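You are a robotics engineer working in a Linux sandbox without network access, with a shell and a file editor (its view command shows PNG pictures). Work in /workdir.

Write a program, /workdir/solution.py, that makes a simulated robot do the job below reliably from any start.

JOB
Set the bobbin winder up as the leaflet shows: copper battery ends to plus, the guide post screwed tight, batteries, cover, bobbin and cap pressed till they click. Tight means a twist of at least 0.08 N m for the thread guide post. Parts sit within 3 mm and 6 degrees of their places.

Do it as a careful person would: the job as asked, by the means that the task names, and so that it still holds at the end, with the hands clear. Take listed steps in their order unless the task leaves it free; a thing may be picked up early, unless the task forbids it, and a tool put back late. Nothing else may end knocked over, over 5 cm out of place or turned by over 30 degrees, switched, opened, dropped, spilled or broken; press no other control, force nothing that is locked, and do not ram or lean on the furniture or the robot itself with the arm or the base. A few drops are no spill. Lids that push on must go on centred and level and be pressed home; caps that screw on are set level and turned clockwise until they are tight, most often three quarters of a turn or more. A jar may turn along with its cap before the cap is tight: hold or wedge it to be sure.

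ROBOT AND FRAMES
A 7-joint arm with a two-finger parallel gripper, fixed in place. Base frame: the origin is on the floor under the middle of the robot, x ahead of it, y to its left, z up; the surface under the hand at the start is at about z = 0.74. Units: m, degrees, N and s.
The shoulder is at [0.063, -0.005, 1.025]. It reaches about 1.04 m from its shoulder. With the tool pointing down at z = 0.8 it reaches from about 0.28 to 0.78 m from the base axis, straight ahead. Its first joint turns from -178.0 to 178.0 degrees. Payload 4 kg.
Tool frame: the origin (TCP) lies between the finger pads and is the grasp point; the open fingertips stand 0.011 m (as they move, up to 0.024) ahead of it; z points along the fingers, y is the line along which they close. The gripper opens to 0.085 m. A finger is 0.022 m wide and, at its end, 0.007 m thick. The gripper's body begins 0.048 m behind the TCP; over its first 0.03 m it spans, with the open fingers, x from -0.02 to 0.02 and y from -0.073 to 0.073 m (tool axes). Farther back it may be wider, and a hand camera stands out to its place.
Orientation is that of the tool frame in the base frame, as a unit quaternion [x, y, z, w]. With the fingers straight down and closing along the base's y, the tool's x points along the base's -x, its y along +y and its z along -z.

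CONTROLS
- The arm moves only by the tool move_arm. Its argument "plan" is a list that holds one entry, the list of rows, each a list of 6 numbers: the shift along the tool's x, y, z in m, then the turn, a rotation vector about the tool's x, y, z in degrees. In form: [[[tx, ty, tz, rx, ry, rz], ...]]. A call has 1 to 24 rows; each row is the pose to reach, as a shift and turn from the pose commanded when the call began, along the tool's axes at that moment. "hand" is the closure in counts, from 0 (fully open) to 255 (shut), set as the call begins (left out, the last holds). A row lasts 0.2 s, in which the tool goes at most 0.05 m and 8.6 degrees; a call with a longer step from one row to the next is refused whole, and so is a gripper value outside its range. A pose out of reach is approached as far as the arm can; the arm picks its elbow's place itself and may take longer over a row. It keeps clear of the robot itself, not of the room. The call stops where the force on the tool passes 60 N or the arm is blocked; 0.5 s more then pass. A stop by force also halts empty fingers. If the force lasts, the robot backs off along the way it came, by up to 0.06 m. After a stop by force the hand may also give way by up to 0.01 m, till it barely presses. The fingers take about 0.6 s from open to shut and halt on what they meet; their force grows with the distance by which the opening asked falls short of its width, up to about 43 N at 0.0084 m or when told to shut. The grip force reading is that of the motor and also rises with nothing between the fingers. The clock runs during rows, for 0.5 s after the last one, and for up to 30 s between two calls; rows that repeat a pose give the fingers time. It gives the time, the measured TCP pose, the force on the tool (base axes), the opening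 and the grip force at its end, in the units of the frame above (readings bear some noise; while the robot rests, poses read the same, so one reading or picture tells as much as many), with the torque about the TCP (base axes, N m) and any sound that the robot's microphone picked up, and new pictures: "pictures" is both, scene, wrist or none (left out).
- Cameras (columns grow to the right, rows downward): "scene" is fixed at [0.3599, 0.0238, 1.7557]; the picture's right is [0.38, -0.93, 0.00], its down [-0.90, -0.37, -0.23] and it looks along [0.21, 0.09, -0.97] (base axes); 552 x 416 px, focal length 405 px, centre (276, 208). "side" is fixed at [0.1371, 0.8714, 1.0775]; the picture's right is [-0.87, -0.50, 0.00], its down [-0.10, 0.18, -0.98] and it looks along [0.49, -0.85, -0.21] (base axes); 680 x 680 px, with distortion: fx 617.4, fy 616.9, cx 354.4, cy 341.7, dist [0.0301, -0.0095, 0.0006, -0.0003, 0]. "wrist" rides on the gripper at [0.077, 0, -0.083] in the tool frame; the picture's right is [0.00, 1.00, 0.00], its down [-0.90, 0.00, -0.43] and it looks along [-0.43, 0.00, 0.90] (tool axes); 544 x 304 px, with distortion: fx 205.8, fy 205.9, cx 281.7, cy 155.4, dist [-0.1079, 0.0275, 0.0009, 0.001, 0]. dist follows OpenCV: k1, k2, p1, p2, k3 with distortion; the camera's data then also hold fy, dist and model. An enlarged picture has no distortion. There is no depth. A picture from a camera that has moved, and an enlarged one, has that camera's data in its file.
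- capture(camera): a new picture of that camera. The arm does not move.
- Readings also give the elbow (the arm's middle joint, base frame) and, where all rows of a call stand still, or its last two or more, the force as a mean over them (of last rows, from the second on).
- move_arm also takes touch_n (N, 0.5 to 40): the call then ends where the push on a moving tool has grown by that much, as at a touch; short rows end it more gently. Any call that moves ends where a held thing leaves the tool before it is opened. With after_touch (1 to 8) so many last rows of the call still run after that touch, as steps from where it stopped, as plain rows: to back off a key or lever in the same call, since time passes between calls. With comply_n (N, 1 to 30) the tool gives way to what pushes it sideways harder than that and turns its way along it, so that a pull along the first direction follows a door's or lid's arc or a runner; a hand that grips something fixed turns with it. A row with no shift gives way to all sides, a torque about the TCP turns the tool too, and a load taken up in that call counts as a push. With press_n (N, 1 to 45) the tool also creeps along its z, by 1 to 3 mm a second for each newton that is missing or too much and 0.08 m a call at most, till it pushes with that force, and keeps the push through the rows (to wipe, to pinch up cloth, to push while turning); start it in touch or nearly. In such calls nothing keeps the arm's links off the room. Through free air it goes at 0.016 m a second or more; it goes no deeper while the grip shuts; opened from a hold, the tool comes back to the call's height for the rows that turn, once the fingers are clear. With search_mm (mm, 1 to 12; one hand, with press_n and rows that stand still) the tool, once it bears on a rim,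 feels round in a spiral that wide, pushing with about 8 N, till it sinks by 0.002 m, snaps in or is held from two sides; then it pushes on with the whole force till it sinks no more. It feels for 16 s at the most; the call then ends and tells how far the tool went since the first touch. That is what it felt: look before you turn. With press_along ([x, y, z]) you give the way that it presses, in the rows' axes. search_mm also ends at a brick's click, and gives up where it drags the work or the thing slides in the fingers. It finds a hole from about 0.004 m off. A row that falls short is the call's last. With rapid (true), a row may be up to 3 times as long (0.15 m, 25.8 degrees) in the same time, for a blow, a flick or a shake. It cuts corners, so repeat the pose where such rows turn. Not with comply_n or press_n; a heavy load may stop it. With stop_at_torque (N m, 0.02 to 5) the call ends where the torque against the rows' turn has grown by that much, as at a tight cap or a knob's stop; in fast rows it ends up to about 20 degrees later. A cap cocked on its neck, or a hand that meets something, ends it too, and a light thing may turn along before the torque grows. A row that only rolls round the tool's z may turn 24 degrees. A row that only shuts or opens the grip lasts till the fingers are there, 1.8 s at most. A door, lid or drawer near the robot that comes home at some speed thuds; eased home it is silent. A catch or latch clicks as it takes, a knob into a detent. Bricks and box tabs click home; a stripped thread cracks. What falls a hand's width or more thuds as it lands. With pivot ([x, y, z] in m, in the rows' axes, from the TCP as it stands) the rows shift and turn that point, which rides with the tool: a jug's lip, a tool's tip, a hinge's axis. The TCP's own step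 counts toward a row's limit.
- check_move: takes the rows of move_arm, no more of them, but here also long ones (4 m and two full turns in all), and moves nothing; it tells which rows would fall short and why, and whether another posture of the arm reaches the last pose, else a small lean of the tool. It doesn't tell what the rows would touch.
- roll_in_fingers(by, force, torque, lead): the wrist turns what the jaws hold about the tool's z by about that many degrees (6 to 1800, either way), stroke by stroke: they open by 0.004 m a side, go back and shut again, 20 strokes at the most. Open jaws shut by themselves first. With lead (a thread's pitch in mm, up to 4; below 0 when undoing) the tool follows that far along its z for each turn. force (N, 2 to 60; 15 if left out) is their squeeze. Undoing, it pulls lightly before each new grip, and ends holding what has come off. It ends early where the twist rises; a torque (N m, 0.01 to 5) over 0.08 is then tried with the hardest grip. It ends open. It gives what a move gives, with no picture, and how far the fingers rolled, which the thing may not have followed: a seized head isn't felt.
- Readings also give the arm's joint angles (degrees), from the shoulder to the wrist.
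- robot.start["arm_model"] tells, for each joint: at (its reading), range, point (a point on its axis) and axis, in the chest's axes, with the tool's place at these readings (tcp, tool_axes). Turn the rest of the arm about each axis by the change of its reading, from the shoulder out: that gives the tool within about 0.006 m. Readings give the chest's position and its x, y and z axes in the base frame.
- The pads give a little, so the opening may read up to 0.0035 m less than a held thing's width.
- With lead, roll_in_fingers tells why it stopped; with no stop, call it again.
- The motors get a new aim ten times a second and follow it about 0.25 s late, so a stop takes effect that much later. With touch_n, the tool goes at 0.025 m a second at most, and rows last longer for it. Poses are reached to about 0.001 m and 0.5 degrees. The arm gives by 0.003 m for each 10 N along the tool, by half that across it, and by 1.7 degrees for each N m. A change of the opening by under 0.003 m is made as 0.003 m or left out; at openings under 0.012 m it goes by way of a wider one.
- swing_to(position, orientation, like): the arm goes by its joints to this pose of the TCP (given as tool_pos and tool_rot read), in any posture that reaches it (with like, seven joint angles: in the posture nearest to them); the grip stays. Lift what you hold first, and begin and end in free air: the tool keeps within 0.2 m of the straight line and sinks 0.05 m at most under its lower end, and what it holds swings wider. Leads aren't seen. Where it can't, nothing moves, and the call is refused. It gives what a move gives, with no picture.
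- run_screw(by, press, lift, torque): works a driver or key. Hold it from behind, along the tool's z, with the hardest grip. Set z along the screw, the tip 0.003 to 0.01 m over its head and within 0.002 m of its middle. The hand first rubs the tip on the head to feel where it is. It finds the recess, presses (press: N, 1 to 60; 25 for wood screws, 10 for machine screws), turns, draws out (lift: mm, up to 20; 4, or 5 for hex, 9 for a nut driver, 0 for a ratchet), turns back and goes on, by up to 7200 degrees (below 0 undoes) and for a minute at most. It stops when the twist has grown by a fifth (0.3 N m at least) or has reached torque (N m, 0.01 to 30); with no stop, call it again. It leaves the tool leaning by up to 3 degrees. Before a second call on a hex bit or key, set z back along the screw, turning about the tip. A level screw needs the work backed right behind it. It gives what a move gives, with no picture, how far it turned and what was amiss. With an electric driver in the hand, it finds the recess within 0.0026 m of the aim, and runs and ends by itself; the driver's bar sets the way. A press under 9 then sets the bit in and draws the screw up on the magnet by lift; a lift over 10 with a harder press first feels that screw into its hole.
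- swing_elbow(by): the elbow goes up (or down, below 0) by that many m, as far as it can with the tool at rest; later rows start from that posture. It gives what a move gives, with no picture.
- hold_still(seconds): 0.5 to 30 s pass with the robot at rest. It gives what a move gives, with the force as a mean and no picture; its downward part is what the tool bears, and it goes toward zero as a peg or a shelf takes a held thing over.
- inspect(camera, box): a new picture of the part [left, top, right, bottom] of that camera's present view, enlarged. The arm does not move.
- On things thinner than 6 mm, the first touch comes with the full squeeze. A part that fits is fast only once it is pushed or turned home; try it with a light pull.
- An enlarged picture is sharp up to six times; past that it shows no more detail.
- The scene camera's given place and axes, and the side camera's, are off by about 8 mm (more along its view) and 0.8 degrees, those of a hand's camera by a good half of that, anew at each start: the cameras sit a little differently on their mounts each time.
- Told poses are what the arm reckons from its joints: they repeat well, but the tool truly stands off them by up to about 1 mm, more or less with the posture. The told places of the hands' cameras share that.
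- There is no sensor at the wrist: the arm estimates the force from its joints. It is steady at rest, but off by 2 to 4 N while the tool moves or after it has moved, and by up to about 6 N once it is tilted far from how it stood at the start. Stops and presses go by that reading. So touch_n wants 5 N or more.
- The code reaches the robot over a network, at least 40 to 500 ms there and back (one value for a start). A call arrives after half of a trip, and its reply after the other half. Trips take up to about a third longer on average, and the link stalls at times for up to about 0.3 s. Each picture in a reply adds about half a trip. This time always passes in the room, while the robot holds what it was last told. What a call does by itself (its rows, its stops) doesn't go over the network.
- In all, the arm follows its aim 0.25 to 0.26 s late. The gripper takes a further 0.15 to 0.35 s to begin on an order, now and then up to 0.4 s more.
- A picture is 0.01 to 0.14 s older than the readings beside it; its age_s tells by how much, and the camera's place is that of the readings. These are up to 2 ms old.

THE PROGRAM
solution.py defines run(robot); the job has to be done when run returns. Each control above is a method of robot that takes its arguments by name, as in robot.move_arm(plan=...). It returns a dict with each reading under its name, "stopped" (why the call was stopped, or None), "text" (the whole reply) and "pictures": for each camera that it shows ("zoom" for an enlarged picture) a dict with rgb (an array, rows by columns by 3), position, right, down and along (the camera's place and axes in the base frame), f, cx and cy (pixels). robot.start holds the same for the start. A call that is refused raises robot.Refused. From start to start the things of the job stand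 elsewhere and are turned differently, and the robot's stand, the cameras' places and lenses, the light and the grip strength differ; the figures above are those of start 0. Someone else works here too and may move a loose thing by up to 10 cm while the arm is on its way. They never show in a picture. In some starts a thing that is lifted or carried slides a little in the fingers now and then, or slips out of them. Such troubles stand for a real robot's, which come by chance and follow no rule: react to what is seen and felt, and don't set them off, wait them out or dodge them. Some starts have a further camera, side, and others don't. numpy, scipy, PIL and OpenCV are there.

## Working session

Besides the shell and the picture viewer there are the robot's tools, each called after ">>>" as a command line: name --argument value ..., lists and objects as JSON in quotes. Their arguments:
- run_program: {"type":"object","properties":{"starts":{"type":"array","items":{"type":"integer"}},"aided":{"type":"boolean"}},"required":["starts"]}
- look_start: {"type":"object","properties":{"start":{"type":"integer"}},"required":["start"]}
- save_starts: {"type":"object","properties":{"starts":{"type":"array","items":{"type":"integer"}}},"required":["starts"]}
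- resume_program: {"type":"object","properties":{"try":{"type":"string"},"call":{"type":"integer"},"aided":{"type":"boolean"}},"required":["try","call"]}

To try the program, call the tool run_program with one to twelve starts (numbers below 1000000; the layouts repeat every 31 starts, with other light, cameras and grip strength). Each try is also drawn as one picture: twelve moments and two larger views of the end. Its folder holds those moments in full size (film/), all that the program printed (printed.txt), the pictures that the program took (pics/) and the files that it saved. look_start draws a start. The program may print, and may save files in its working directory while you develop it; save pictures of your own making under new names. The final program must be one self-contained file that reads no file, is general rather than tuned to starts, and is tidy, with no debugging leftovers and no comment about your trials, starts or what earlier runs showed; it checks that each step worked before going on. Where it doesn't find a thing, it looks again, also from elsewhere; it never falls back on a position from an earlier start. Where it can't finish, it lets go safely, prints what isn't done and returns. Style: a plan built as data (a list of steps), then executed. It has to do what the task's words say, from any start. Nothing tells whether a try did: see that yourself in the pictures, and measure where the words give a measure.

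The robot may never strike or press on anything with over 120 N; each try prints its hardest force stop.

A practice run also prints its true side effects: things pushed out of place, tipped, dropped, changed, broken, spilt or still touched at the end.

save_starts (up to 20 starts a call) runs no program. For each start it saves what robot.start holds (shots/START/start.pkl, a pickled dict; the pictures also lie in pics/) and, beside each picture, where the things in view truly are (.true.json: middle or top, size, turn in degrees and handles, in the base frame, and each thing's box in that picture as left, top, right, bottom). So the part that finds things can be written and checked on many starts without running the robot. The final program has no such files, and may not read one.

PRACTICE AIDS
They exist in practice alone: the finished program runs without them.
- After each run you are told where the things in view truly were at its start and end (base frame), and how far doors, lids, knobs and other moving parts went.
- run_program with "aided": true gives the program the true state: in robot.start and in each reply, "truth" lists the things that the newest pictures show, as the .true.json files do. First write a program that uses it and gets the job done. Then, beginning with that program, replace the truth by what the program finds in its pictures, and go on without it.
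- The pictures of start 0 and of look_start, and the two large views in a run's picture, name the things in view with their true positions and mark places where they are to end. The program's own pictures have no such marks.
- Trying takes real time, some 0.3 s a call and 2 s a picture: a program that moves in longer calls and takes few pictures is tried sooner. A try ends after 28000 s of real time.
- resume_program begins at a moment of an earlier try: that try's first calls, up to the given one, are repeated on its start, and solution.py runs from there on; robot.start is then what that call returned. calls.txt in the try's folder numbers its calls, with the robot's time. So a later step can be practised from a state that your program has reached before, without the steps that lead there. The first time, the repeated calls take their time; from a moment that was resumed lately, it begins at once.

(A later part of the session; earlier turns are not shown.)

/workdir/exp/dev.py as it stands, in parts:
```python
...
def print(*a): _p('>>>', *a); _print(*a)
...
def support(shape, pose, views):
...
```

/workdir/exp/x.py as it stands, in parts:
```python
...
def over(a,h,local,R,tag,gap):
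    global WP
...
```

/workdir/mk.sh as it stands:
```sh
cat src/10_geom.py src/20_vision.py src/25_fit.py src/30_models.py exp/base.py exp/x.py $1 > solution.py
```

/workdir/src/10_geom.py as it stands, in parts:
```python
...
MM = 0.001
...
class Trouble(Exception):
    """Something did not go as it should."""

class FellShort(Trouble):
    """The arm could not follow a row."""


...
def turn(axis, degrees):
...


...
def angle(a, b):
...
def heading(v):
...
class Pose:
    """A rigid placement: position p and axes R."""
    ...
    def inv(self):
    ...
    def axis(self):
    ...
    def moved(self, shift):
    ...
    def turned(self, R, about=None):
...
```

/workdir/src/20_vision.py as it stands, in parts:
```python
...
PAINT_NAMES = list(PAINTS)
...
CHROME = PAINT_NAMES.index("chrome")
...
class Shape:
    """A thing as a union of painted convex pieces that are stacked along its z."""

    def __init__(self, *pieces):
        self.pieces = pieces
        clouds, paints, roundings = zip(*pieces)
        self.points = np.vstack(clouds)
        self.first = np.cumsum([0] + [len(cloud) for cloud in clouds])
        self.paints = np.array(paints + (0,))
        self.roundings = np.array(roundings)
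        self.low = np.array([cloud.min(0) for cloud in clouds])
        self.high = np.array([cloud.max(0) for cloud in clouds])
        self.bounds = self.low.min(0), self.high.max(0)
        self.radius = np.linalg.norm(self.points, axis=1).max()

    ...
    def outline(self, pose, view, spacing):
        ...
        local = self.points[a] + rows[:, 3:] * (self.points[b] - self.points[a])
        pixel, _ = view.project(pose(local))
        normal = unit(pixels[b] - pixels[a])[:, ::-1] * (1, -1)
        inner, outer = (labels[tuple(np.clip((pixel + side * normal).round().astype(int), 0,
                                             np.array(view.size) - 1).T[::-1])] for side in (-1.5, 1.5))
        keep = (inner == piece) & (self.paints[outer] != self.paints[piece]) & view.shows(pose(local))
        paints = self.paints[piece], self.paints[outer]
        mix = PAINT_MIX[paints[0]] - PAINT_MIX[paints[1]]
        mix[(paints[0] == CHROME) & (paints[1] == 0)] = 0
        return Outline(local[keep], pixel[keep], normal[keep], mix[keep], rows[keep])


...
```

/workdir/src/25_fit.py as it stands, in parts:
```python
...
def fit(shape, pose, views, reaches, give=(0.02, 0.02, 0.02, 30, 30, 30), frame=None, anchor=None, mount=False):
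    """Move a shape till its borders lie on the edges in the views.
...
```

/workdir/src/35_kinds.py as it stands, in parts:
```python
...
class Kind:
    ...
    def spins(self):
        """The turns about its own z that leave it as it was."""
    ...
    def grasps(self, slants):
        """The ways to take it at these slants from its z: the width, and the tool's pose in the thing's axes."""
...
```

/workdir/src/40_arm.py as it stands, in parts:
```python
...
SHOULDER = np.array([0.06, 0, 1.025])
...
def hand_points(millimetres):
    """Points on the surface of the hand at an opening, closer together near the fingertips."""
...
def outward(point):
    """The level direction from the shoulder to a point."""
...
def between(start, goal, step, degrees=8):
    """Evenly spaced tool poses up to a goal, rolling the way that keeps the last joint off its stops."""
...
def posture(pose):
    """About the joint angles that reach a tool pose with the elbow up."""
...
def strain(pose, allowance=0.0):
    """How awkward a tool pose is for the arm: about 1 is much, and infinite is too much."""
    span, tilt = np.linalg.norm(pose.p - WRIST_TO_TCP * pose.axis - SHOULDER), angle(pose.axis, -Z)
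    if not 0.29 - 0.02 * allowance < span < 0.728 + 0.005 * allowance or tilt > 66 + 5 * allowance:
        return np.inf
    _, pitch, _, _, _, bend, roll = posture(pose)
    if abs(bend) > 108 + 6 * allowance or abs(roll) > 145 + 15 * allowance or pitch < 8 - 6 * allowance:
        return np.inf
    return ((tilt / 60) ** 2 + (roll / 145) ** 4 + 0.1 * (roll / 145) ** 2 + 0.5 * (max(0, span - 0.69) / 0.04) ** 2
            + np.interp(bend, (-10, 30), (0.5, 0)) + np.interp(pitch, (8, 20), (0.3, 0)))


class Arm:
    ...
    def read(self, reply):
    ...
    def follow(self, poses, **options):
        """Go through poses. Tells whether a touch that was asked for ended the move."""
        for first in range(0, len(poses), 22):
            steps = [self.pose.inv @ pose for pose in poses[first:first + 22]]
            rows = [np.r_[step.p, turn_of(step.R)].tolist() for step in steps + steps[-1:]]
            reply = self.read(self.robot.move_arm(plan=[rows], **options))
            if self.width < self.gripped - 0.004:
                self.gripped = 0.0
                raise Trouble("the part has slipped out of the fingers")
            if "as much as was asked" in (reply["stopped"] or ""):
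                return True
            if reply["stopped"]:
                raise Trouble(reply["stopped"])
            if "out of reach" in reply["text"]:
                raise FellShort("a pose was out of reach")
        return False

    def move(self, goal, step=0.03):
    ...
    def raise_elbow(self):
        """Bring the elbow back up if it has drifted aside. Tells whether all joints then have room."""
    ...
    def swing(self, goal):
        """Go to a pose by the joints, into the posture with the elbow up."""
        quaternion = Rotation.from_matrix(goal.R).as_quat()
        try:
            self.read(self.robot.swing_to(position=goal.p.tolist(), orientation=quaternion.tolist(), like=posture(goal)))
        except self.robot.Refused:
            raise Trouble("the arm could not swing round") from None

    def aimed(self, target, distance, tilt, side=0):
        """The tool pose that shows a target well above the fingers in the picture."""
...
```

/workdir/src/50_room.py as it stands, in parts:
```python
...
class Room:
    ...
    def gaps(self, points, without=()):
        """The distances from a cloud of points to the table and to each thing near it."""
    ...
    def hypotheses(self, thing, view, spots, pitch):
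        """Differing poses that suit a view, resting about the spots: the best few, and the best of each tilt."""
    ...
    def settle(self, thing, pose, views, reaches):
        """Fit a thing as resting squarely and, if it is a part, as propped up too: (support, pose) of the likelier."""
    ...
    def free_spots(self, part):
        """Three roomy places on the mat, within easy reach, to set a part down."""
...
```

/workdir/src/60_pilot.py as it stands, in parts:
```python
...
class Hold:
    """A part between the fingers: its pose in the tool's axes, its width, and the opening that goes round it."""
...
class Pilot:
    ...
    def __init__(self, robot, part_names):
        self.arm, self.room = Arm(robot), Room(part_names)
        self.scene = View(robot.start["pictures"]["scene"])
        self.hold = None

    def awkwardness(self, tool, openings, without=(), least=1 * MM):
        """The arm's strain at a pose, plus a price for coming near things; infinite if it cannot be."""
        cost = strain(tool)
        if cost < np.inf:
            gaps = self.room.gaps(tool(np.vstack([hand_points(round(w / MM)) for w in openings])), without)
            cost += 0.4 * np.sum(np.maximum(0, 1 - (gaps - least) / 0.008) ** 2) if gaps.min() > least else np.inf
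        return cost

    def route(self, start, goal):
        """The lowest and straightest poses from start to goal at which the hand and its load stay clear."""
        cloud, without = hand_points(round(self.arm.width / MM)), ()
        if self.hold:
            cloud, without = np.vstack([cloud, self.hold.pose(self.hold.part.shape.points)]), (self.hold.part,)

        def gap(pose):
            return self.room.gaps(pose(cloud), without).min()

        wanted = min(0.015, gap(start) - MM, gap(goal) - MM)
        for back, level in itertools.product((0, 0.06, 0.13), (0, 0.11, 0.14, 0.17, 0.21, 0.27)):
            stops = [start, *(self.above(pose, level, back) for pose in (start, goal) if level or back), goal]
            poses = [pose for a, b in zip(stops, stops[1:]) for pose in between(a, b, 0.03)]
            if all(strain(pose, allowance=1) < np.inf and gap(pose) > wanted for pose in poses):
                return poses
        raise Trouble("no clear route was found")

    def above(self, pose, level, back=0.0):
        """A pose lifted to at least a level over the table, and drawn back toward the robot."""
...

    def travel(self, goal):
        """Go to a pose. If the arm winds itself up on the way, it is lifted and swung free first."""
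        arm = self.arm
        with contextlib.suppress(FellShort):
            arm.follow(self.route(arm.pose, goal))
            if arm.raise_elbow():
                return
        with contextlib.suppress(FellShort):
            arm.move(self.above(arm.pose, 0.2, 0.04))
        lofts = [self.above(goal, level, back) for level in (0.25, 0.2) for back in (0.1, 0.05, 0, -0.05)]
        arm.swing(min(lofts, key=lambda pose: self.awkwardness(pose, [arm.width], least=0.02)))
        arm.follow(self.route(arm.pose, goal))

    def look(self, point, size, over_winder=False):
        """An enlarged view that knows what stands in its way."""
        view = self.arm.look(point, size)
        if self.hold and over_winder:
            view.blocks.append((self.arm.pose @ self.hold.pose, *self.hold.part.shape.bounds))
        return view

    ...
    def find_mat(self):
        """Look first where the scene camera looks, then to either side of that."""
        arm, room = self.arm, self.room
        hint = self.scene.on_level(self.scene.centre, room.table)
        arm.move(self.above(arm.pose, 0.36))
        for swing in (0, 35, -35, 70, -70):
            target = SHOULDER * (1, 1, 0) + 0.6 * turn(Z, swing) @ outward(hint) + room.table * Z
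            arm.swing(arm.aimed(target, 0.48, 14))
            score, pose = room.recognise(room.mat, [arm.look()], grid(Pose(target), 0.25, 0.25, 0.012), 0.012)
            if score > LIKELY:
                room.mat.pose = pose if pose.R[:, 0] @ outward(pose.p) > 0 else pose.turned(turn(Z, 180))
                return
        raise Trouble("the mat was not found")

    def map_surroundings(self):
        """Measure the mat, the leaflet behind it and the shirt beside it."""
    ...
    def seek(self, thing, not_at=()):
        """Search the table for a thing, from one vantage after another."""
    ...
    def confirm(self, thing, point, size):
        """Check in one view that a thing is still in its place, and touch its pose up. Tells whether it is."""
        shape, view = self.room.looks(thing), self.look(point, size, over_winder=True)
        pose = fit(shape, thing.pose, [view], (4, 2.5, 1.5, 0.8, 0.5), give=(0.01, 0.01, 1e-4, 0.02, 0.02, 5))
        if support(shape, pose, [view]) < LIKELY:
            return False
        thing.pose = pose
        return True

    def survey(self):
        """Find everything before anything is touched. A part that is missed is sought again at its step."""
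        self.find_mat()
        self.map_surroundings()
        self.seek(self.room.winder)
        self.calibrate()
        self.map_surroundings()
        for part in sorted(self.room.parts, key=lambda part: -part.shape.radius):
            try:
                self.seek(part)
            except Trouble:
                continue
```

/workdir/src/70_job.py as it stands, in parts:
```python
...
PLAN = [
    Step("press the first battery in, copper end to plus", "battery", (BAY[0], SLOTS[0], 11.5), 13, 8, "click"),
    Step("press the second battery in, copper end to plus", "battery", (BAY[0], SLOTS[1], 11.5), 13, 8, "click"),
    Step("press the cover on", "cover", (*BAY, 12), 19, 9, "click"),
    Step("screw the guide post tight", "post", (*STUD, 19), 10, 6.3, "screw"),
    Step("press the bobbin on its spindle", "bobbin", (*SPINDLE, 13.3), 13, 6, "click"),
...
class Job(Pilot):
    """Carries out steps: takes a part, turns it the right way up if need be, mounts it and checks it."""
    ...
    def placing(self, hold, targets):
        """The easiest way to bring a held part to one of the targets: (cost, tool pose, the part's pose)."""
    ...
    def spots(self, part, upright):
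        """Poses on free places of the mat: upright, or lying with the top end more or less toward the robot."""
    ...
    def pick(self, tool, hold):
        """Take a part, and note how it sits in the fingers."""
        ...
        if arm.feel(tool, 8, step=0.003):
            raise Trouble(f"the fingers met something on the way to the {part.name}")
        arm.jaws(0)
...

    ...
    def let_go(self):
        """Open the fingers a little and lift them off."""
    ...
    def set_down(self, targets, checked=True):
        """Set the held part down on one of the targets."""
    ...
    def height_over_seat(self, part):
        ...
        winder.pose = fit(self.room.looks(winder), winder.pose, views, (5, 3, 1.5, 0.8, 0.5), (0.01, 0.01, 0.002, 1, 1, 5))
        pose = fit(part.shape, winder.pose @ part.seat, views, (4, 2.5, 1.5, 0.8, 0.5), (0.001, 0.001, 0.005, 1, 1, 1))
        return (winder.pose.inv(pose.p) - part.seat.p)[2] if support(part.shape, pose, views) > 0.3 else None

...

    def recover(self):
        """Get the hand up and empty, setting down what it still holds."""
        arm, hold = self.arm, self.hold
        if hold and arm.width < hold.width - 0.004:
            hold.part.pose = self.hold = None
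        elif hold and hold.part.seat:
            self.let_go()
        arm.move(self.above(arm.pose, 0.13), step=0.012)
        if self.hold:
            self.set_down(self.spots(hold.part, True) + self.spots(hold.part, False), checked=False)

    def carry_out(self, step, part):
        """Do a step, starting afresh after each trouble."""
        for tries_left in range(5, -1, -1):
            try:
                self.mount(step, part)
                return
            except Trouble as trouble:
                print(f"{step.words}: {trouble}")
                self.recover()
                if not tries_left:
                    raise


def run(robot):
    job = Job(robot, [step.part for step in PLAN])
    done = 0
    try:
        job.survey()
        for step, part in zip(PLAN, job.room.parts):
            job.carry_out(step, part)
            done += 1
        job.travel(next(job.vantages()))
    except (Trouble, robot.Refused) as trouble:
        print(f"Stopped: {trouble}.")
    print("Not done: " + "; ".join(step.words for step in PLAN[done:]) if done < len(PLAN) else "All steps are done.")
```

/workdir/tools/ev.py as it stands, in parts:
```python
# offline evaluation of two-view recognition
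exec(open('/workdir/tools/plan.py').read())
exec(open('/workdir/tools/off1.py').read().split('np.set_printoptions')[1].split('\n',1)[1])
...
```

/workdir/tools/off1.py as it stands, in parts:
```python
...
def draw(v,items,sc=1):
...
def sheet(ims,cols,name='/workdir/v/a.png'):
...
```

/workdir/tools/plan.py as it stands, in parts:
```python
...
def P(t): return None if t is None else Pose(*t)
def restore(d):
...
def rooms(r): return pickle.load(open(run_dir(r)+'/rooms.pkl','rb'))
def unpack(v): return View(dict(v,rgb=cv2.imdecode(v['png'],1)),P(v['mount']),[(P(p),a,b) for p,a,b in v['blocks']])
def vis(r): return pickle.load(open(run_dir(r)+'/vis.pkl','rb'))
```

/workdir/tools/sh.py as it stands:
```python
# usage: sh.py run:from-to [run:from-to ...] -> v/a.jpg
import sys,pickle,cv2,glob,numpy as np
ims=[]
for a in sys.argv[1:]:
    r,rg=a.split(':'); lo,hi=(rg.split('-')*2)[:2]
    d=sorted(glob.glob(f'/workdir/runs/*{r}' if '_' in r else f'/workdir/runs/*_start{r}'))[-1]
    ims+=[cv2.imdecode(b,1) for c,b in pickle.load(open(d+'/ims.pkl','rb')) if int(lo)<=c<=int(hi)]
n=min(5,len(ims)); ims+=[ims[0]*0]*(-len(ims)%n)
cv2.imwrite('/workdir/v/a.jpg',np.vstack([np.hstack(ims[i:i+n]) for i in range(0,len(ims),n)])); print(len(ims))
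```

```bash
cd /workdir; cp -r src src_v2; cat > /tmp/e.py <<'E'
import sys; sys.path.insert(0,'/workdir/tools'); from ed import *
sub('src/10_geom.py','''class FellShort(Trouble):
    """The arm could not follow a row."""
''','''class Balked(Trouble):
    """The hand could not get to a pose."""

    def __init__(self, words, goal):
        super().__init__(words)
        self.goal = goal
''')
sub('src/20_vision.py','''    """A thing as a union of painted convex pieces that are stacked along its z."""

    def __init__(self, *pieces):''','''    """A thing as a union of painted convex pieces that are stacked along its z, seen before a backdrop."""

    def __init__(self, *pieces, backdrop="ground"):''')
sub('src/20_vision.py','np.array(paints + (0,))','np.array(paints + (PAINT_NAMES.index(backdrop),))')
sub('src/20_vision.py','mix[(paints[0] == CHROME) & (paints[1] == 0)] = 0','mix[(paints[0] == CHROME) & (outer < 0)] = 0')
sub('src/40_arm.py','''    _, pitch, _, _, _, bend, roll = posture(pose)
    if abs(bend) > 108 + 6 * allowance or abs(roll) > 145 + 15 * allowance or pitch < 8 - 6 * allowance:
        return np.inf
    return ((tilt / 60) ** 2 + (roll / 145) ** 4 + 0.1 * (roll / 145) ** 2 + 0.5 * (max(0, span - 0.69) / 0.04) ** 2
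            + np.interp(bend, (-10, 30), (0.5, 0)) + np.interp(pitch, (8, 20), (0.3, 0)))
''','''    swivel, pitch, _, _, _, bend, roll = posture(pose)
    if max(abs(swivel) / 100, abs(bend) / 108) > 1 + 0.055 * allowance:
        return np.inf
    if abs(roll) > 145 + 15 * allowance or pitch < 8 - 6 * allowance:
        return np.inf
    return ((tilt / 60) ** 2 + (roll / 145) ** 4 + 0.1 * (roll / 145) ** 2 + 0.5 * (max(0, span - 0.69) / 0.04) ** 2
            + np.interp(bend, (-10, 30), (0.5, 0)) + np.interp(pitch, (8, 20), (0.3, 0))
            + np.interp(abs(swivel), (60, 100), (0, 0.4)) * (1 + 2 * (roll / 145) ** 2))
''')
sub('src/40_arm.py','''                raise Trouble(reply["stopped"])
            if "out of reach" in reply["text"]:
                raise FellShort("a pose was out of reach")''','''                raise Trouble(reply["stopped"])
            if "out of reach" in reply["text"]:
                raise Balked("a pose was out of reach", poses[-1])''')
sub('src/40_arm.py','''        """Go to a pose by the joints, into the posture with the elbow up."""
        quaternion = Rotation.from_matrix(goal.R).as_quat()
        try:
            self.read(self.robot.swing_to(position=goal.p.tolist(), orientation=quaternion.tolist(), like=posture(goal)))
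        except self.robot.Refused:
            raise Trouble("the arm could not swing round") from None
''','''        """Go to a pose by the joints, into the posture with the elbow up. Tells whether the arm could."""
        position, orientation = goal.p.tolist(), Rotation.from_matrix(goal.R).as_quat().tolist()
        try:
            self.read(self.robot.swing_to(position=position, orientation=orientation, like=posture(goal)))
        except self.robot.Refused:
            return False
        return True
''')
sub('src/60_pilot.py','''        self.hold = None

    def awk''','''        self.hold = None
        self.shunned = []  # tool poses that the hand has failed to get to

    def awk''')
sub('src/60_pilot.py','''if gaps.min() > least else np.inf
        return cost
''','''if gaps.min() > least else np.inf
        return cost + 1.5 * sum(np.linalg.norm(tool.p - pose.p) < 0.08 and np.linalg.norm(tool.R - pose.R) < 0.6
                                for pose in self.shunned)
''')
sub('src/60_pilot.py','raise Trouble("no clear route was found")','raise Balked("no clear route was found", goal)')
between('src/60_pilot.py','    def travel(self, goal):','    def look(self, point, size, over','''    def rise(self, level):
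        """Lift the hand toward a level over the table, as far as the arm can."""
        for back in (0, 0.04, -0.04):
            if self.arm.pose.p[2] < self.room.table + level - 0.01:
                with contextlib.suppress(Balked):
                    self.arm.move(self.above(self.arm.pose, level, back), step=0.015)

    def travel(self, goal):
        """Go to a pose. If there is no route, or the arm winds itself up on it, it is lifted and swung over."""
        arm = self.arm
        with contextlib.suppress(Balked):
            arm.follow(self.route(arm.pose, goal))
            if arm.raise_elbow():
                return
        self.rise(0.22)
        lofts = [self.above(goal, level, back) for level in (0.25, 0.2) for back in (0.1, 0.05, 0, -0.05)]
        loft = min(lofts, key=lambda pose: self.awkwardness(pose, [arm.width], least=0.02))
        if arm.pose.p[2] < self.room.table + 0.18 or strain(loft) == np.inf or not arm.swing(loft):
            raise Balked("the arm could not swing round", goal)
        arm.follow(self.route(arm.pose, goal))

''')
sub('src/60_pilot.py','''        arm.move(self.above(arm.pose, 0.36))
        for swing in (0, 35, -35, 70, -70):
            target = SHOULDER * (1, 1, 0) + 0.6 * turn(Z, swing) @ outward(hint) + room.table * Z
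            arm.swing(arm.aimed(target, 0.48, 14))
''','''        self.rise(0.36)
        for swing in (0, 35, -35, 70, -70):
            target = SHOULDER * (1, 1, 0) + 0.6 * turn(Z, swing) @ outward(hint) + room.table * Z
            if not arm.swing(arm.aimed(target, 0.48, 14)):
                continue
''')
sub('src/60_pilot.py','''        self.find_mat()
        self.map_surroundings()
        self.seek(self.room.winder)''','''        self.room.winder.pose = None
        self.find_mat()
        self.map_surroundings()
        self.seek(self.room.winder)''')
sub('src/60_pilot.py','''            try:
                self.seek(part)
            except Trouble:
                continue
''','''            with contextlib.suppress(Trouble):
                self.seek(part)
''')
sub('src/70_job.py','''            raise Trouble(f"the fingers met something on the way to the {part.name}")''','''            raise Balked(f"the fingers met something on the way to the {part.name}", tool)''')
sub('src/70_job.py','''        pose = fit(part.shape, winder.pose @ part.seat, views, (4, 2.5, 1.5, 0.8, 0.5), (0.001, 0.001, 0.005, 1, 1, 1))
        return (winder.pose.inv(pose.p) - part.seat.p)[2] if support(part.shape, pose, views) > 0.3 else None''',
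'''        shape = Shape(*part.shape.pieces, backdrop="white" if part.name == "spool" else "ground")
        pose = fit(shape, winder.pose @ part.seat, views, (4, 2.5, 1.5, 0.8, 0.5), (0.001, 0.001, 0.005, 1, 1, 1))
        return (winder.pose.inv(pose.p) - part.seat.p)[2] if support(shape, pose, views) > 0.3 else None''')
s=open('src/70_job.py').read(); s=s[:s.index('    def recover(self):')]+'''    def recover(self):
        """Get the hand up and empty; what it still holds goes onto the mat, or back to where it was taken."""
        hold = self.hold
        if hold and self.arm.width < hold.width - 0.004:
            hold.part.pose = self.hold = None
        elif hold and hold.part.seat:
            self.let_go()
        self.rise(0.13)
        if self.hold:
            self.set_down([*self.spots(hold.part, True), *self.spots(hold.part, False), hold.part.pose], checked=False)

    def persist(self, words, action, *arguments, tries=8):
        """Do something, starting afresh after each trouble. Tells whether it was done."""
        for _ in range(tries):
            try:
                self.recover()
                action(*arguments)
                return True
            except (Trouble, self.arm.robot.Refused) as trouble:
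                print(f"{words}: {trouble}")
                if isinstance(trouble, Balked):
                    self.shunned.append(trouble.goal)
        return False

    def withdraw(self):
        """Take the hand away to high over the mat."""
        self.rise(0.3)


def run(robot):
    job = Job(robot, [step.part for step in PLAN])
    done = 0
    if job.persist("look the table over", job.survey, tries=3):
        for step, part in zip(PLAN, job.room.parts):
            if not job.persist(step.words, job.mount, step, part):
                break
            done += 1
    job.persist("take the hand away", job.rise, 0.3, tries=4)
    print("Not done: " + "; ".join(step.words for step in PLAN[done:]) if PLAN[done:] else "All steps are done.")
'''
s=s.replace('''    def withdraw(self):
        """Take the hand away to high over the mat."""
        self.rise(0.3)

''','').replace('return False\n\n\n\ndef run','return False\n\n\ndef run')
open('src/70_job.py','w').write(s)
E
python3 /tmp/e.py; sh dev.sh; grep -n FellShort src/*.py exp/dev.py; tail -22 src/70_job.py
```

```text
        for _ in range(tries):
            try:
                self.recover()
                action(*arguments)
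                return True
            except (Trouble, self.arm.robot.Refused) as trouble:
                print(f"{words}: {trouble}")
                if isinstance(trouble, Balked):
                    self.shunned.append(trouble.goal)
        return False


def run(robot):
    job = Job(robot, [step.part for step in PLAN])
    done = 0
    if job.persist("look the table over", job.survey, tries=3):
        for step, part in zip(PLAN, job.room.parts):
            if not job.persist(step.words, job.mount, step, part):
                break
            done += 1
    job.persist("take the hand away", job.rise, 0.3, tries=4)
    print("Not done: " + "; ".join(step.words for step in PLAN[done:]) if PLAN[done:] else "All steps are done.")
```

>>> run_program --starts '[79,85,86,88,90,91]' --aided true

```text
start 79: the program ran to its end; ended at 479 s after 312 calls; force stops 0; side effects: none; picture: runs/022_start79/film.png
truly, at the start (base frame, m): bobbin winder middle [0.402, 0.482, 0.791], turned 62.0 degrees; winding spool middle [0.494, 0.278, 0.761], turned -13.0 degrees; battery middle [0.594, 0.376, 0.756], turned -2.0 degrees; battery middle [0.596, 0.426, 0.756], turned -2.0 degrees; battery cover middle [0.607, 0.302, 0.757], turned 30.0 degrees; thread guide post middle [0.213, 0.276, 0.751], turned 4.0 degrees; empty bobbin middle [0.209, 0.57, 0.755], turned 28.0 degrees; spool cap middle [0.262, 0.371, 0.757], turned 29.0 degrees; bobbin winder leaflet middle [0.281, 0.729, 0.873], turned 0.0 degrees; bobbin winder board middle [0.407, 0.457, 0.746], turned -2.0 degrees
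truly, at the end (base frame, m): bobbin winder middle [0.402, 0.482, 0.791], turned 62.0 degrees; winding spool middle [0.357, 0.448, 0.8], turned -5.0 degrees; battery middle [0.412, 0.531, 0.79], turned 62.0 degrees; battery middle [0.434, 0.519, 0.79], turned 61.0 degrees; battery cover middle [0.423, 0.525, 0.791], turned 61.0 degrees; thread guide post middle [0.394, 0.411, 0.798], turned -37.0 degrees; empty bobbin middle [0.418, 0.46, 0.793], turned 14.0 degrees; spool cap middle [0.357, 0.447, 0.83], turned 39.0 degrees; bobbin winder board middle [0.407, 0.458, 0.746], turned -2.0 degrees; bobbin winder leaflet middle [0.281, 0.729, 0.873], turned 0.0 degrees
All steps are done.

start 85: the program ran to its end; ended at 330 s after 215 calls; force stops 0; side effects: none; picture: runs/022_start85/film.png
truly, at the start (base frame, m): bobbin winder middle [0.694, 0.095, 0.791], turned 172.0 degrees; winding spool middle [0.601, 0.452, 0.761], turned 169.0 degrees; battery middle [0.594, -0.044, 0.756], turned -89.0 degrees; battery middle [0.644, -0.044, 0.756], turned -89.0 degrees; battery cover middle [0.778, 0.259, 0.761], turned 0.0 degrees; thread guide post middle [0.54, 0.147, 0.756], turned 153.0 degrees; empty bobbin middle [0.703, 0.249, 0.755], turned -148.0 degrees; spool cap middle [0.683, 0.333, 0.757], turned 158.0 degrees; bobbin winder board middle [0.665, 0.147, 0.746], turned -89.0 degrees
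truly, at the end (base frame, m): bobbin winder middle [0.694, 0.095, 0.791], turned 172.0 degrees; winding spool middle [0.601, 0.452, 0.761], turned 169.0 degrees; battery middle [0.645, 0.088, 0.79], turned 171.0 degrees; battery middle [0.648, 0.113, 0.79], turned 171.0 degrees; battery cover middle [0.646, 0.1, 0.791], turned -8.0 degrees; thread guide post middle [0.745, -0.06, 0.765], turned -135.0 degrees; empty bobbin middle [0.703, 0.249, 0.755], turned -148.0 degrees; spool cap middle [0.684, 0.333, 0.757], turned 158.0 degrees; bobbin winder board middle [0.665, 0.147, 0.746], turned -89.0 degrees; teal t-shirt middle [0.897, -0.32, 0.768], its own corners (two of the hem, then the upper outer ends) [[0.834, -0.302, 0.742], [0.863, -0.39, 0.742], [0.893, -0.417, 0.741], [0.853, -0.238, 0.741]], the middle of its top edge [0.997, -0.342, 0.742], 20% lying open; bobbin winder leaflet middle [0.942, 0.213, 0.873], turned -88.0 degrees
screw the guide post tight: the post cannot be reached
screw the guide post tight: the post cannot be reached
screw the guide post tight: the post cannot be reached
screw the guide post tight: the post cannot be reached
screw the guide post tight: the post cannot be reached
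screw the guide post tight: the post cannot be reached
screw the guide post tight: the post cannot be reached
screw the guide post tight: the post cannot be reached
Not done: screw the guide post tight; press the bobbin on its spindle; put the spool on its pin; press the cap on

start 86: the program ran to its end; ended at 490 s after 267 calls; force stops 0; side effects: none; picture: runs/022_start86/film.png
truly, at the start (base frame, m): bobbin winder middle [0.669, 0.074, 0.791], turned 158.0 degrees; winding spool middle [0.482, 0.165, 0.761], turned 132.0 degrees; battery middle [0.574, -0.065, 0.756], turned -89.0 degrees; battery middle [0.624, -0.064, 0.756], turned -89.0 degrees; battery cover middle [0.766, -0.1, 0.761], turned -147.0 degrees; thread guide post middle [0.466, 0.018, 0.751], turned -99.0 degrees; empty bobbin middle [0.706, 0.29, 0.755], turned 148.0 degrees; spool cap middle [0.74, 0.469, 0.748], turned -77.0 degrees
truly, at the end (base frame, m): bobbin winder middle [0.67, 0.074, 0.791], turned 158.0 degrees; winding spool middle [0.709, 0.033, 0.8], turned 119.0 degrees; battery middle [0.629, 0.103, 0.79], turned 158.0 degrees; battery middle [0.62, 0.079, 0.79], turned 158.0 degrees; battery cover middle [0.624, 0.091, 0.791], turned 158.0 degrees; thread guide post middle [0.741, 0.074, 0.798], turned 112.0 degrees; empty bobbin middle [0.69, 0.092, 0.793], turned 137.0 degrees; spool cap middle [0.709, 0.033, 0.83], turned -106.0 degrees; bobbin winder board middle [0.646, 0.126, 0.746], turned -89.0 degrees; bobbin winder leaflet middle [0.913, 0.26, 0.873], turned -89.0 degrees
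All steps are done.

start 88: the program ran to its end; ended at 467 s after 270 calls; force stops 0; side effects: none; picture: runs/022_start88/film.png
truly, at the start (base frame, m): bobbin winder middle [0.619, 0.181, 0.791], turned 121.0 degrees; winding spool middle [0.741, 0.181, 0.77], turned -46.0 degrees; battery middle [0.595, -0.047, 0.756], turned -87.0 degrees; battery middle [0.645, -0.044, 0.756], turned -87.0 degrees; battery cover middle [0.767, -0.095, 0.761], turned -161.0 degrees; thread guide post middle [0.531, 0.421, 0.754], turned 124.0 degrees; empty bobbin middle [0.487, 0.183, 0.746], turned -38.0 degrees; spool cap middle [0.479, 0.412, 0.748], turned 123.0 degrees
truly, at the end (base frame, m): bobbin winder middle [0.619, 0.181, 0.791], turned 120.0 degrees; winding spool middle [0.625, 0.124, 0.8], turned -43.0 degrees; battery middle [0.582, 0.215, 0.79], turned 120.0 degrees; battery middle [0.604, 0.228, 0.79], turned 121.0 degrees; battery cover middle [0.593, 0.221, 0.791], turned 120.0 degrees; thread guide post middle [0.675, 0.137, 0.798], turned 149.0 degrees; empty bobbin middle [0.646, 0.183, 0.793], turned -86.0 degrees; spool cap middle [0.624, 0.124, 0.83], turned 83.0 degrees; bobbin winder board middle [0.659, 0.147, 0.746], turned -87.0 degrees; bobbin winder leaflet middle [0.912, 0.316, 0.873], turned -90.0 degrees
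All steps are done.

start 90: the program ran to its end; ended at 568 s after 303 calls; force stops 0; side effects: none; picture: runs/022_start90/film.png
truly, at the start (base frame, m): bobbin winder middle [0.567, 0.164, 0.791], turned -86.0 degrees; winding spool middle [0.648, 0.231, 0.77], turned 168.0 degrees; battery middle [0.525, -0.029, 0.756], turned -86.0 degrees; battery middle [0.575, -0.026, 0.756], turned -86.0 degrees; battery cover middle [0.663, -0.055, 0.761], turned 96.0 degrees; thread guide post middle [0.687, 0.057, 0.76], turned 2.0 degrees; empty bobbin middle [0.712, 0.202, 0.751], turned 174.0 degrees; spool cap middle [0.479, 0.174, 0.757], turned 147.0 degrees; bobbin winder board middle [0.587, 0.165, 0.746], turned -86.0 degrees
truly, at the end (base frame, m): bobbin winder middle [0.567, 0.165, 0.791], turned -86.0 degrees; winding spool middle [0.587, 0.219, 0.8], turned 163.0 degrees; battery middle [0.559, 0.116, 0.79], turned -86.0 degrees; battery middle [0.585, 0.118, 0.79], turned -86.0 degrees; battery cover middle [0.572, 0.117, 0.791], turned -87.0 degrees; thread guide post middle [0.537, 0.229, 0.798], turned 71.0 degrees; empty bobbin middle [0.542, 0.175, 0.793], turned -167.0 degrees; spool cap middle [0.587, 0.218, 0.83], turned 153.0 degrees; bobbin winder board middle [0.587, 0.166, 0.746], turned -86.0 degrees; bobbin winder leaflet middle [0.842, 0.291, 0.873], turned -89.0 degrees
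All steps are done.

start 91: the program ran to its end; ended at 668 s after 387 calls; force stops 0; side effects: none; picture: runs/022_start91/film.png
truly, at the start (base frame, m): bobbin winder middle [0.731, 0.159, 0.791], turned -164.0 degrees; winding spool middle [0.54, 0.21, 0.755], turned -87.0 degrees; battery middle [0.636, -0.04, 0.756], turned -90.0 degrees; battery middle [0.686, -0.04, 0.756], turned -90.0 degrees; battery cover middle [0.532, -0.082, 0.752], turned 28.0 degrees; thread guide post middle [0.545, 0.32, 0.751], turned -64.0 degrees; empty bobbin middle [0.532, 0.385, 0.746], turned -158.0 degrees; spool cap middle [0.784, 0.315, 0.757], turned 115.0 degrees
truly, at the end (base frame, m): bobbin winder middle [0.731, 0.16, 0.791], turned -163.0 degrees; winding spool middle [0.788, 0.152, 0.8], turned -153.0 degrees; battery middle [0.682, 0.156, 0.79], turned -163.0 degrees; battery middle [0.69, 0.132, 0.791], turned -163.0 degrees; battery cover middle [0.686, 0.144, 0.791], turned 17.0 degrees; thread guide post middle [0.787, 0.204, 0.798], turned -110.0 degrees; empty bobbin middle [0.736, 0.186, 0.793], turned 173.0 degrees; spool cap middle [0.788, 0.152, 0.83], turned 111.0 degrees; bobbin winder board middle [0.71, 0.15, 0.746], turned -90.0 degrees; bobbin winder leaflet middle [0.975, 0.282, 0.873], turned -93.0 degrees
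All steps are done.
```

```bash
cd /workdir; grep -n "post" runs/022_start85/dev.txt | head -14 | cut -c1-200; echo; grep  "post\|screw\|line_up" runs/022_start91/dev.txt | cut -c1-200; grep -h "height_over_seat spool" runs/022*/dev.txt; grep -h '!!\|swing ' runs/022*/dev.txt | cut -c1-200; cat tools/plan.py
```

```text
13:73#57 seek post 43 87 (542 147 758) t115 az-159 err(2.0 -0.3 2.1) tt113 
49:205#146 recognise post 0.80 (542 147 758) t115 az-160 err(2.1 -0.1 1.8) tt112 
50:205#146 way_for post via mat (533 144 775) t5 r4 slant110 w22/33 
51:212#149 confirm post True 0.86 (0.2 0.3 -0.0) 0.7 
56:233#165 recognise post 0.49 (557 232 761) t90 az26 err(-13.0 -6.2 1.5) tt90 
57:233#165 way_for post via mat (572 239 779) t25 r1 slant65 w22/33 
58:238#168 confirm post True 0.48 (-0.6 -0.6 -0.0) 0.8 
65:269#186 recognise post 0.69 (746 -60 766) t180 az113 err(1.3 -0.3 1.3) tt180 
66:269#186 >>> screw the guide post tight: the post cannot be reached
67:277#190 recognise post 0.73 (747 -60 767) t180 az-80 err(1.6 -0.3 1.5) tt180 
68:277#190 >>> screw the guide post tight: the post cannot be reached
69:284#194 recognise post 0.74 (746 -60 767) t180 az-28 err(1.4 -0.4 1.5) tt180 
70:284#194 >>> screw the guide post tight: the post cannot be reached
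71:292#198 recognise post 0.69 (747 -60 767) t180 az-86 err(1.7 -0.3 1.5) tt180 

77#78 seek post 88 (544 320 750) t90 az116 err(-1.1 -0.1 -0.8) tt90 
103#100 line_up (681 155 810) t1 r2 q(14 55 0 55 0 70 2) 
138#126 line_up (690 126 810) t15 r5 q(1 58 -9 51 -8 74 13) 
171#152 line_up (683 143 806) t2 r4 q(12 55 -2 55 1 70 3) 
194#167 recognise post 0.77 (544 320 751) t90 az116 err(-0.7 -0.1 -0.4) tt90 
194#167 way_for post via mat (535 338 766) t40 r81 slant50 w22/33 
202#170 confirm post True 0.76 (-0.1 -0.9 -0.1) -0.1 
228#188 recognise post 0.68 (614 299 764) t0 az9 err(-0.8 -0.6 -0.5) tt0 
228#188 way_for post direct (612 298 790) t8 r-2 slant8 w22/33 
233#191 confirm post True 0.70 (0.0 0.2 -0.0) 4.4 
241#200 line_up (784 202 825) t7 r-14 q(19 69 18 23 -15 81 -12) 
514#274 screw True n36 30:1.9 30:2.1 .. 30:5.0 30:4.8 
521#280 height_over_seat post 0.76 True off(0.0 0.0 -0.6) err(-0.8 0.1 -1.9) tt0 
539#296 line_up (733 185 814) t7 r1 q(18 60 8 43 -7 72 4) 
610#349 line_up (784 152 825) t10 r-10 q(12 62 -1 30 3 78 -11) 
639#374 line_up (783 150 851) t14 r5 q(9 57 -5 46 3 63 4) 
435#283 height_over_seat spool 0.74 True off(0.4 0.0 0.7) err(-0.5 -0.3 0.2) tt0 
443#239 height_over_seat spool 0.80 True off(-0.4 -0.5 1.6) err(1.1 2.0 2.8) tt0 
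426#242 height_over_seat spool 0.69 True off(0.1 -0.4 2.3) err(-1.0 1.2 1.5) tt0 
524#275 height_over_seat spool 0.72 True off(-0.5 -0.0 1.8) err(0.4 -0.0 1.8) tt0 
623#358 height_over_seat spool 0.81 True off(-0.2 -0.3 1.8) err(-0.7 0.0 0.5) tt180 
7#2 swing (410 408 1120) t14 r0 from q(84 19 -3 73 1 88 93) to q(49 21 -0 69 0 76 0) 
8#1 swing (585 117 1120) t14 r-0 from q(124 -33 81 92 32 93 138) to q(13 20 1 69 -0 76 1) 
9#2 swing (582 128 1120) t14 r-0 from q(-2 13 34 83 -8 86 -144) to q(12 21 -2 69 1 77 -1) 
8#1 swing (584 116 1120) t14 r-0 from q(-1 13 27 82 -6 86 -152) to q(11 21 -2 69 1 76 -0) 
9#2 swing (587 109 1120) t14 r-0 from q(28 16 -16 78 4 86 137) to q(13 21 2 69 -1 76 0) 
9#2 swing (551 218 1120) t14 r-0 from q(1 13 -37 85 8 85 141) to q(23 21 -1 69 0 76 -0) 
import sys,glob,pickle,time
exec(''.join(open(f).read() for f in sorted(glob.glob('/workdir/src/*.py'))))
np.set_printoptions(precision=3,suppress=True,linewidth=200)
def run_dir(r): return sorted(glob.glob(f'/workdir/runs/*{r}' if '_' in str(r) else f'/workdir/runs/*_start{r}'))[-1]
def P(t): return None if t is None else Pose(*t)
def restore(d):
    r=Room([st.part for st in PLAN]); r.table=d['table']; r.vacated=d.get('vacated',[]); r.plus={y:1 for y in SLOTS}
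    for t,(p,s) in zip((r.mat,r.leaflet,r.shirt,r.winder,*r.parts),d['things']): t.pose,t.seat=P(p),P(s)
    return r
def job(d):
    j=Job.__new__(Job); j.room=restore(d); j.hold=None; return j
def rooms(r): return pickle.load(open(run_dir(r)+'/rooms.pkl','rb'))
def unpack(v): return View(dict(v,rgb=cv2.imdecode(v['png'],1)),P(v['mount']),[(P(p),a,b) for p,a,b in v['blocks']])
def vis(r): return pickle.load(open(run_dir(r)+'/vis.pkl','rb'))
```

```bash
cd /workdir; sed -n 49,66p runs/022_start85/dev.txt | cut -c1-200; python3 tools/sh.py 85:146-186; cat tools/ev.py
```

```text
205#146 recognise post 0.80 (542 147 758) t115 az-160 err(2.1 -0.1 1.8) tt112 
205#146 way_for post via mat (533 144 775) t5 r4 slant110 w22/33 
212#149 confirm post True 0.86 (0.2 0.3 -0.0) 0.7 
220#154 pick 0.79 d(0.1 0.4 -0.4) -0.8 w21.7 
221#157 check_hold 0.87 d(-0.7 0.1 0.0) -0.3 w21.7 
226#159 feel 6N touch goal(0.4 -0.2 7.7) 
229#161 set_down (570 240 831) t20 r-0 
233#165 recognise post 0.49 (557 232 761) t90 az26 err(-13.0 -6.2 1.5) tt90 
233#165 way_for post via mat (572 239 779) t25 r1 slant65 w22/33 
238#168 confirm post True 0.48 (-0.6 -0.6 -0.0) 0.8 
246#173 pick 0.49 d(-1.8 0.2 3.4) 6.0 w21.3 
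253#175 raise_elbow True 2.8s q(-51 82 -52 62 -17 52 108) to q(-32 71 -3 63 -69 72 131) 
253#177 check_hold 0.56 d(1.2 -0.1 0.2) 7.7 w21.3 
259#179 feel 6N none goal(-0.5 0.3 0.4) 
262#181 set_down (738 -74 827) t58 r66 
267#183 raise_elbow True 2.3s q(6 58 42 51 -36 79 21) to q(-8 55 3 50 -3 74 5) 
269#186 recognise post 0.69 (746 -60 766) t180 az113 err(1.3 -0.3 1.3) tt180 
269#186 >>> screw the guide post tight: the post cannot be reached
10
# offline evaluation of two-view recognition
exec(open('/workdir/tools/plan.py').read())
exec(open('/workdir/tools/off1.py').read().split('np.set_printoptions')[1].split('\n',1)[1])
def evaluate(runs,names=None,show=False,quiet=False):
    ims=[]; stats={}
    for s in runs:
        seen=set()
        for d in vis(s):
            if names and d['name'] not in names or not d['truth']: continue
            t=min(d['truth'],key=lambda t:np.linalg.norm(t['centre']-d['got'][1][0]))
            key=(d['name'],tuple(np.round(t['centre'],2)))
            if key in seen or np.linalg.norm((t['centre']-d['spots'].mean(0))[:2])>0.025: continue
            seen.add(key)
            r=restore(d['room']); views=[unpack(v) for v in d['views']]
            th=r.winder if d['name']=='winder' else next(p for p in r.parts if p.name==d['name'] and not p.seat)
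            t0=time.time(); sc,p=r.recognise(th,views,d['spots'],d['pitch'])
            e=(p.p-t['centre'])*1000; tilt=angle(p.axis,Z)
            te=0 if d['name']=='battery' else min(abs(tilt-t['tilt']),abs(180-tilt-t['tilt']) if d['name'] in('spool','bobbin') else 999)
            stats.setdefault(d['name'],[]).append(sc)
            bad=sc<0.6 or np.abs(e).max()>2 or te>4
            if bad or not quiet: print(s,d['call'],d['name'],f"{sc:.2f} (was {d['got'][0]:.2f})",e.round(1),f"t{tilt:.0f}/{t['tilt']} {time.time()-t0:.1f}s")
            if show and (bad or not quiet): ims.append(cv2.resize(draw(views[0],[(r.looks(th),p)])[:,100:444],None,fx=.85,fy=.85,interpolation=cv2.INTER_AREA))
    print({k:(len(v),round(min(v),2),round(float(np.mean(v)),2)) for k,v in stats.items()})
    if ims: sheet(ims[:15],min(5,len(ims)))
```

View /workdir/v/a.jpg

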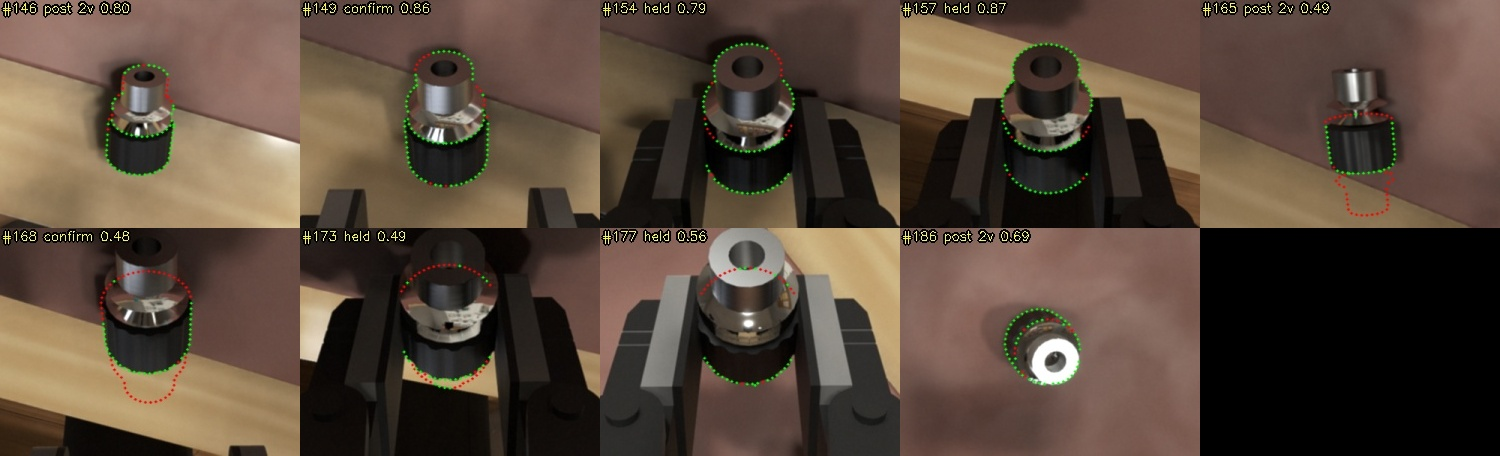

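```bash
cd /workdir; cat > /tmp/t.py <<'E'
exec(open('/workdir/tools/ev.py').read())
d=[d for d in vis(85) if d['call']==165][0]
r=restore(d['room']); views=[unpack(v) for v in d['views']]; th=r.parts[3]; pitch=d['pitch']
print(d['truth'], d['spots'].mean(0))
poses=list(r.hypotheses(th,views[0],d['spots'],pitch))
poses+= [pose.turned(turn(Z, 180), pose(0.008 * Z)) for pose in poses[:1]]
ims=[]
for p in poses:
    sc,q=r.settle(th,p,views,pitch/MM*np.array([2,1.3,.7,.4,.25]))
    print(p.p,round(angle(p.axis,Z)),round(heading(p.axis)),'->',round(sc,2),q.p,round(angle(q.axis,Z)),round(heading(q.axis)))
t=d['truth'][0]
p=Pose(np.array(t['centre'])+[.001,0,.001],turn(Z,-155)@turn(Y,90))
sc,q=r.settle(th,p,views,pitch/MM*np.array([2,1.3,.7,.4,.25])); print(sc,q.p,round(angle(q.axis,Z)),round(heading(q.axis)))
sheet([cv2.resize(draw(v,[(th.shape,x)])[:,150:400],None,fx=1.4,fy=1.4) for v in views for x in (q,P(d['got'][1]))],4)
E
python3 /tmp/t.py
```

```text
[{'name': 'thread guide post', 'centre': [0.57, 0.238, 0.76], 'size': [0.022, 0.022, 0.032], 'yaw': 116.0, 'tilt': 90, 'foot_top_z': [0.746, 0.774]}] [0.571 0.24  0.761]
[0.571 0.241 0.761] 90 -147 -> 0.34 [0.571 0.241 0.761] 90 -145
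[0.566 0.241 0.766] 0 0 -> 0.26 [0.566 0.242 0.766] 0 -39
[0.566 0.233 0.761] 90 119 -> 0.36 [0.566 0.233 0.761] 90 114
[0.567 0.233 0.767] 115 119 -> 0.3 [0.567 0.234 0.767] 115 118
[0.558 0.232 0.761] 90 33 -> 0.49 [0.557 0.232 0.761] 90 26
0.8383170862768672 [0.572 0.239 0.761] 90 -154
```

View /workdir/v/a.png

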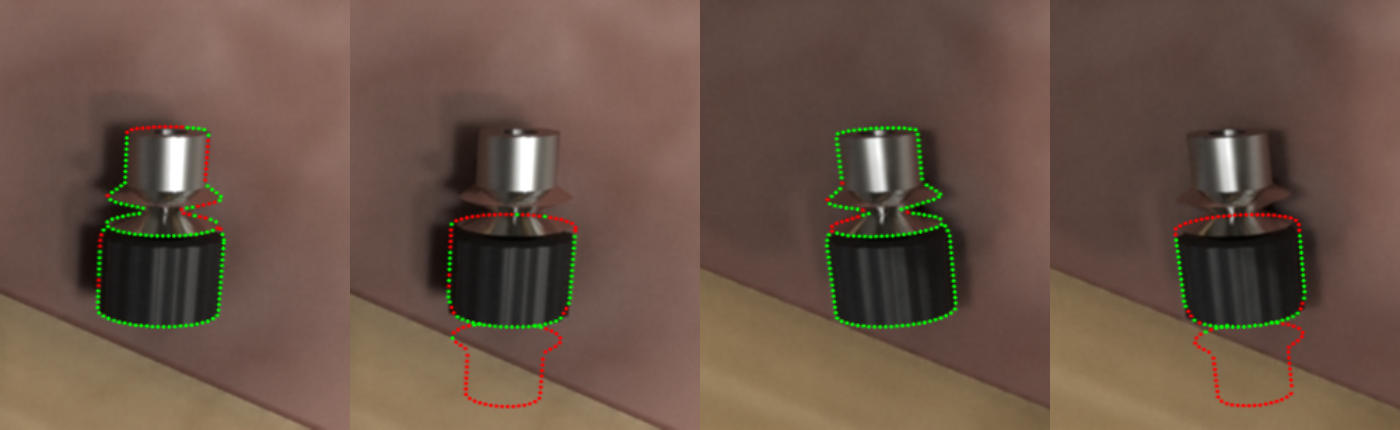

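```bash
cd /workdir; cat > /tmp/e.py <<'E'
import sys; sys.path.insert(0,'/workdir/tools'); from ed import *
sub('tools/plan.py','j.hold=None;','j.hold=None; j.shunned=[];')
E
python3 /tmp/e.py; cat > /tmp/t.py <<'E'
exec(open('/workdir/tools/plan.py').read())
d=rooms(85)[-1]; j=job(d); part=j.room.parts[3]
print(part.pose.p,angle(part.pose.axis,Z))
print([s.round(3) for s in j.room.free_spots(part)])
kind=part.kind
for width,grasp in kind.grasps(range(100,171,10)):
    best=None
    for spin in kind.spins():
        pose=part.pose@spin; tool=pose@grasp
        overlap = -kind.bite * tool.axis[2] + 7 * abs(tool.R[2, 0])
        for lift in np.arange(0,overlap-1.5,2):
            t=tool.moved(lift*MM*Z); g=j.room.gaps(t(hand_points(33)),(part,)).min(); g2=j.room.gaps(t(hand_points(22)),(part,)).min()
            if strain(t)<np.inf and (best is None or min(g,g2)>best[0]): best=(min(g,g2),lift,strain(t),t,pose)
    if best:
        h=Hold(part,best[3].inv@best[4],width,width+.011)
        print(width,round(angle(grasp.axis,-Z)),np.round(best[:3],4),j.placing(h,j.spots(part,False))[0])
E
python3 /tmp/t.py
```

```text
[ 0.747 -0.061  0.766] 179.99283781429313
[array([0.571, 0.24 , 0.75 ]), array([0.57 , 0.316, 0.751]), array([ 0.746, -0.061,  0.75 ])]
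0.0216 120 [-0.013  6.     1.569] inf
0.0216 120 [0.001 6.    1.494] inf
0.0216 130 [0.003 8.    1.039] inf
0.0216 130 [0.003 8.    0.962] inf
0.0216 140 [0.001 6.    0.698] inf
0.0216 140 [0.001 6.    0.619] inf
0.0216 150 [0.002 6.    0.482] inf
0.0216 150 [0.002 6.    0.4  ] inf
0.0216 160 [0.003 6.    0.344] inf
0.0216 160 [0.003 6.    0.259] inf
0.0216 170 [0.005 6.    0.263] inf
0.0216 170 [0.005 6.    0.174] inf
```

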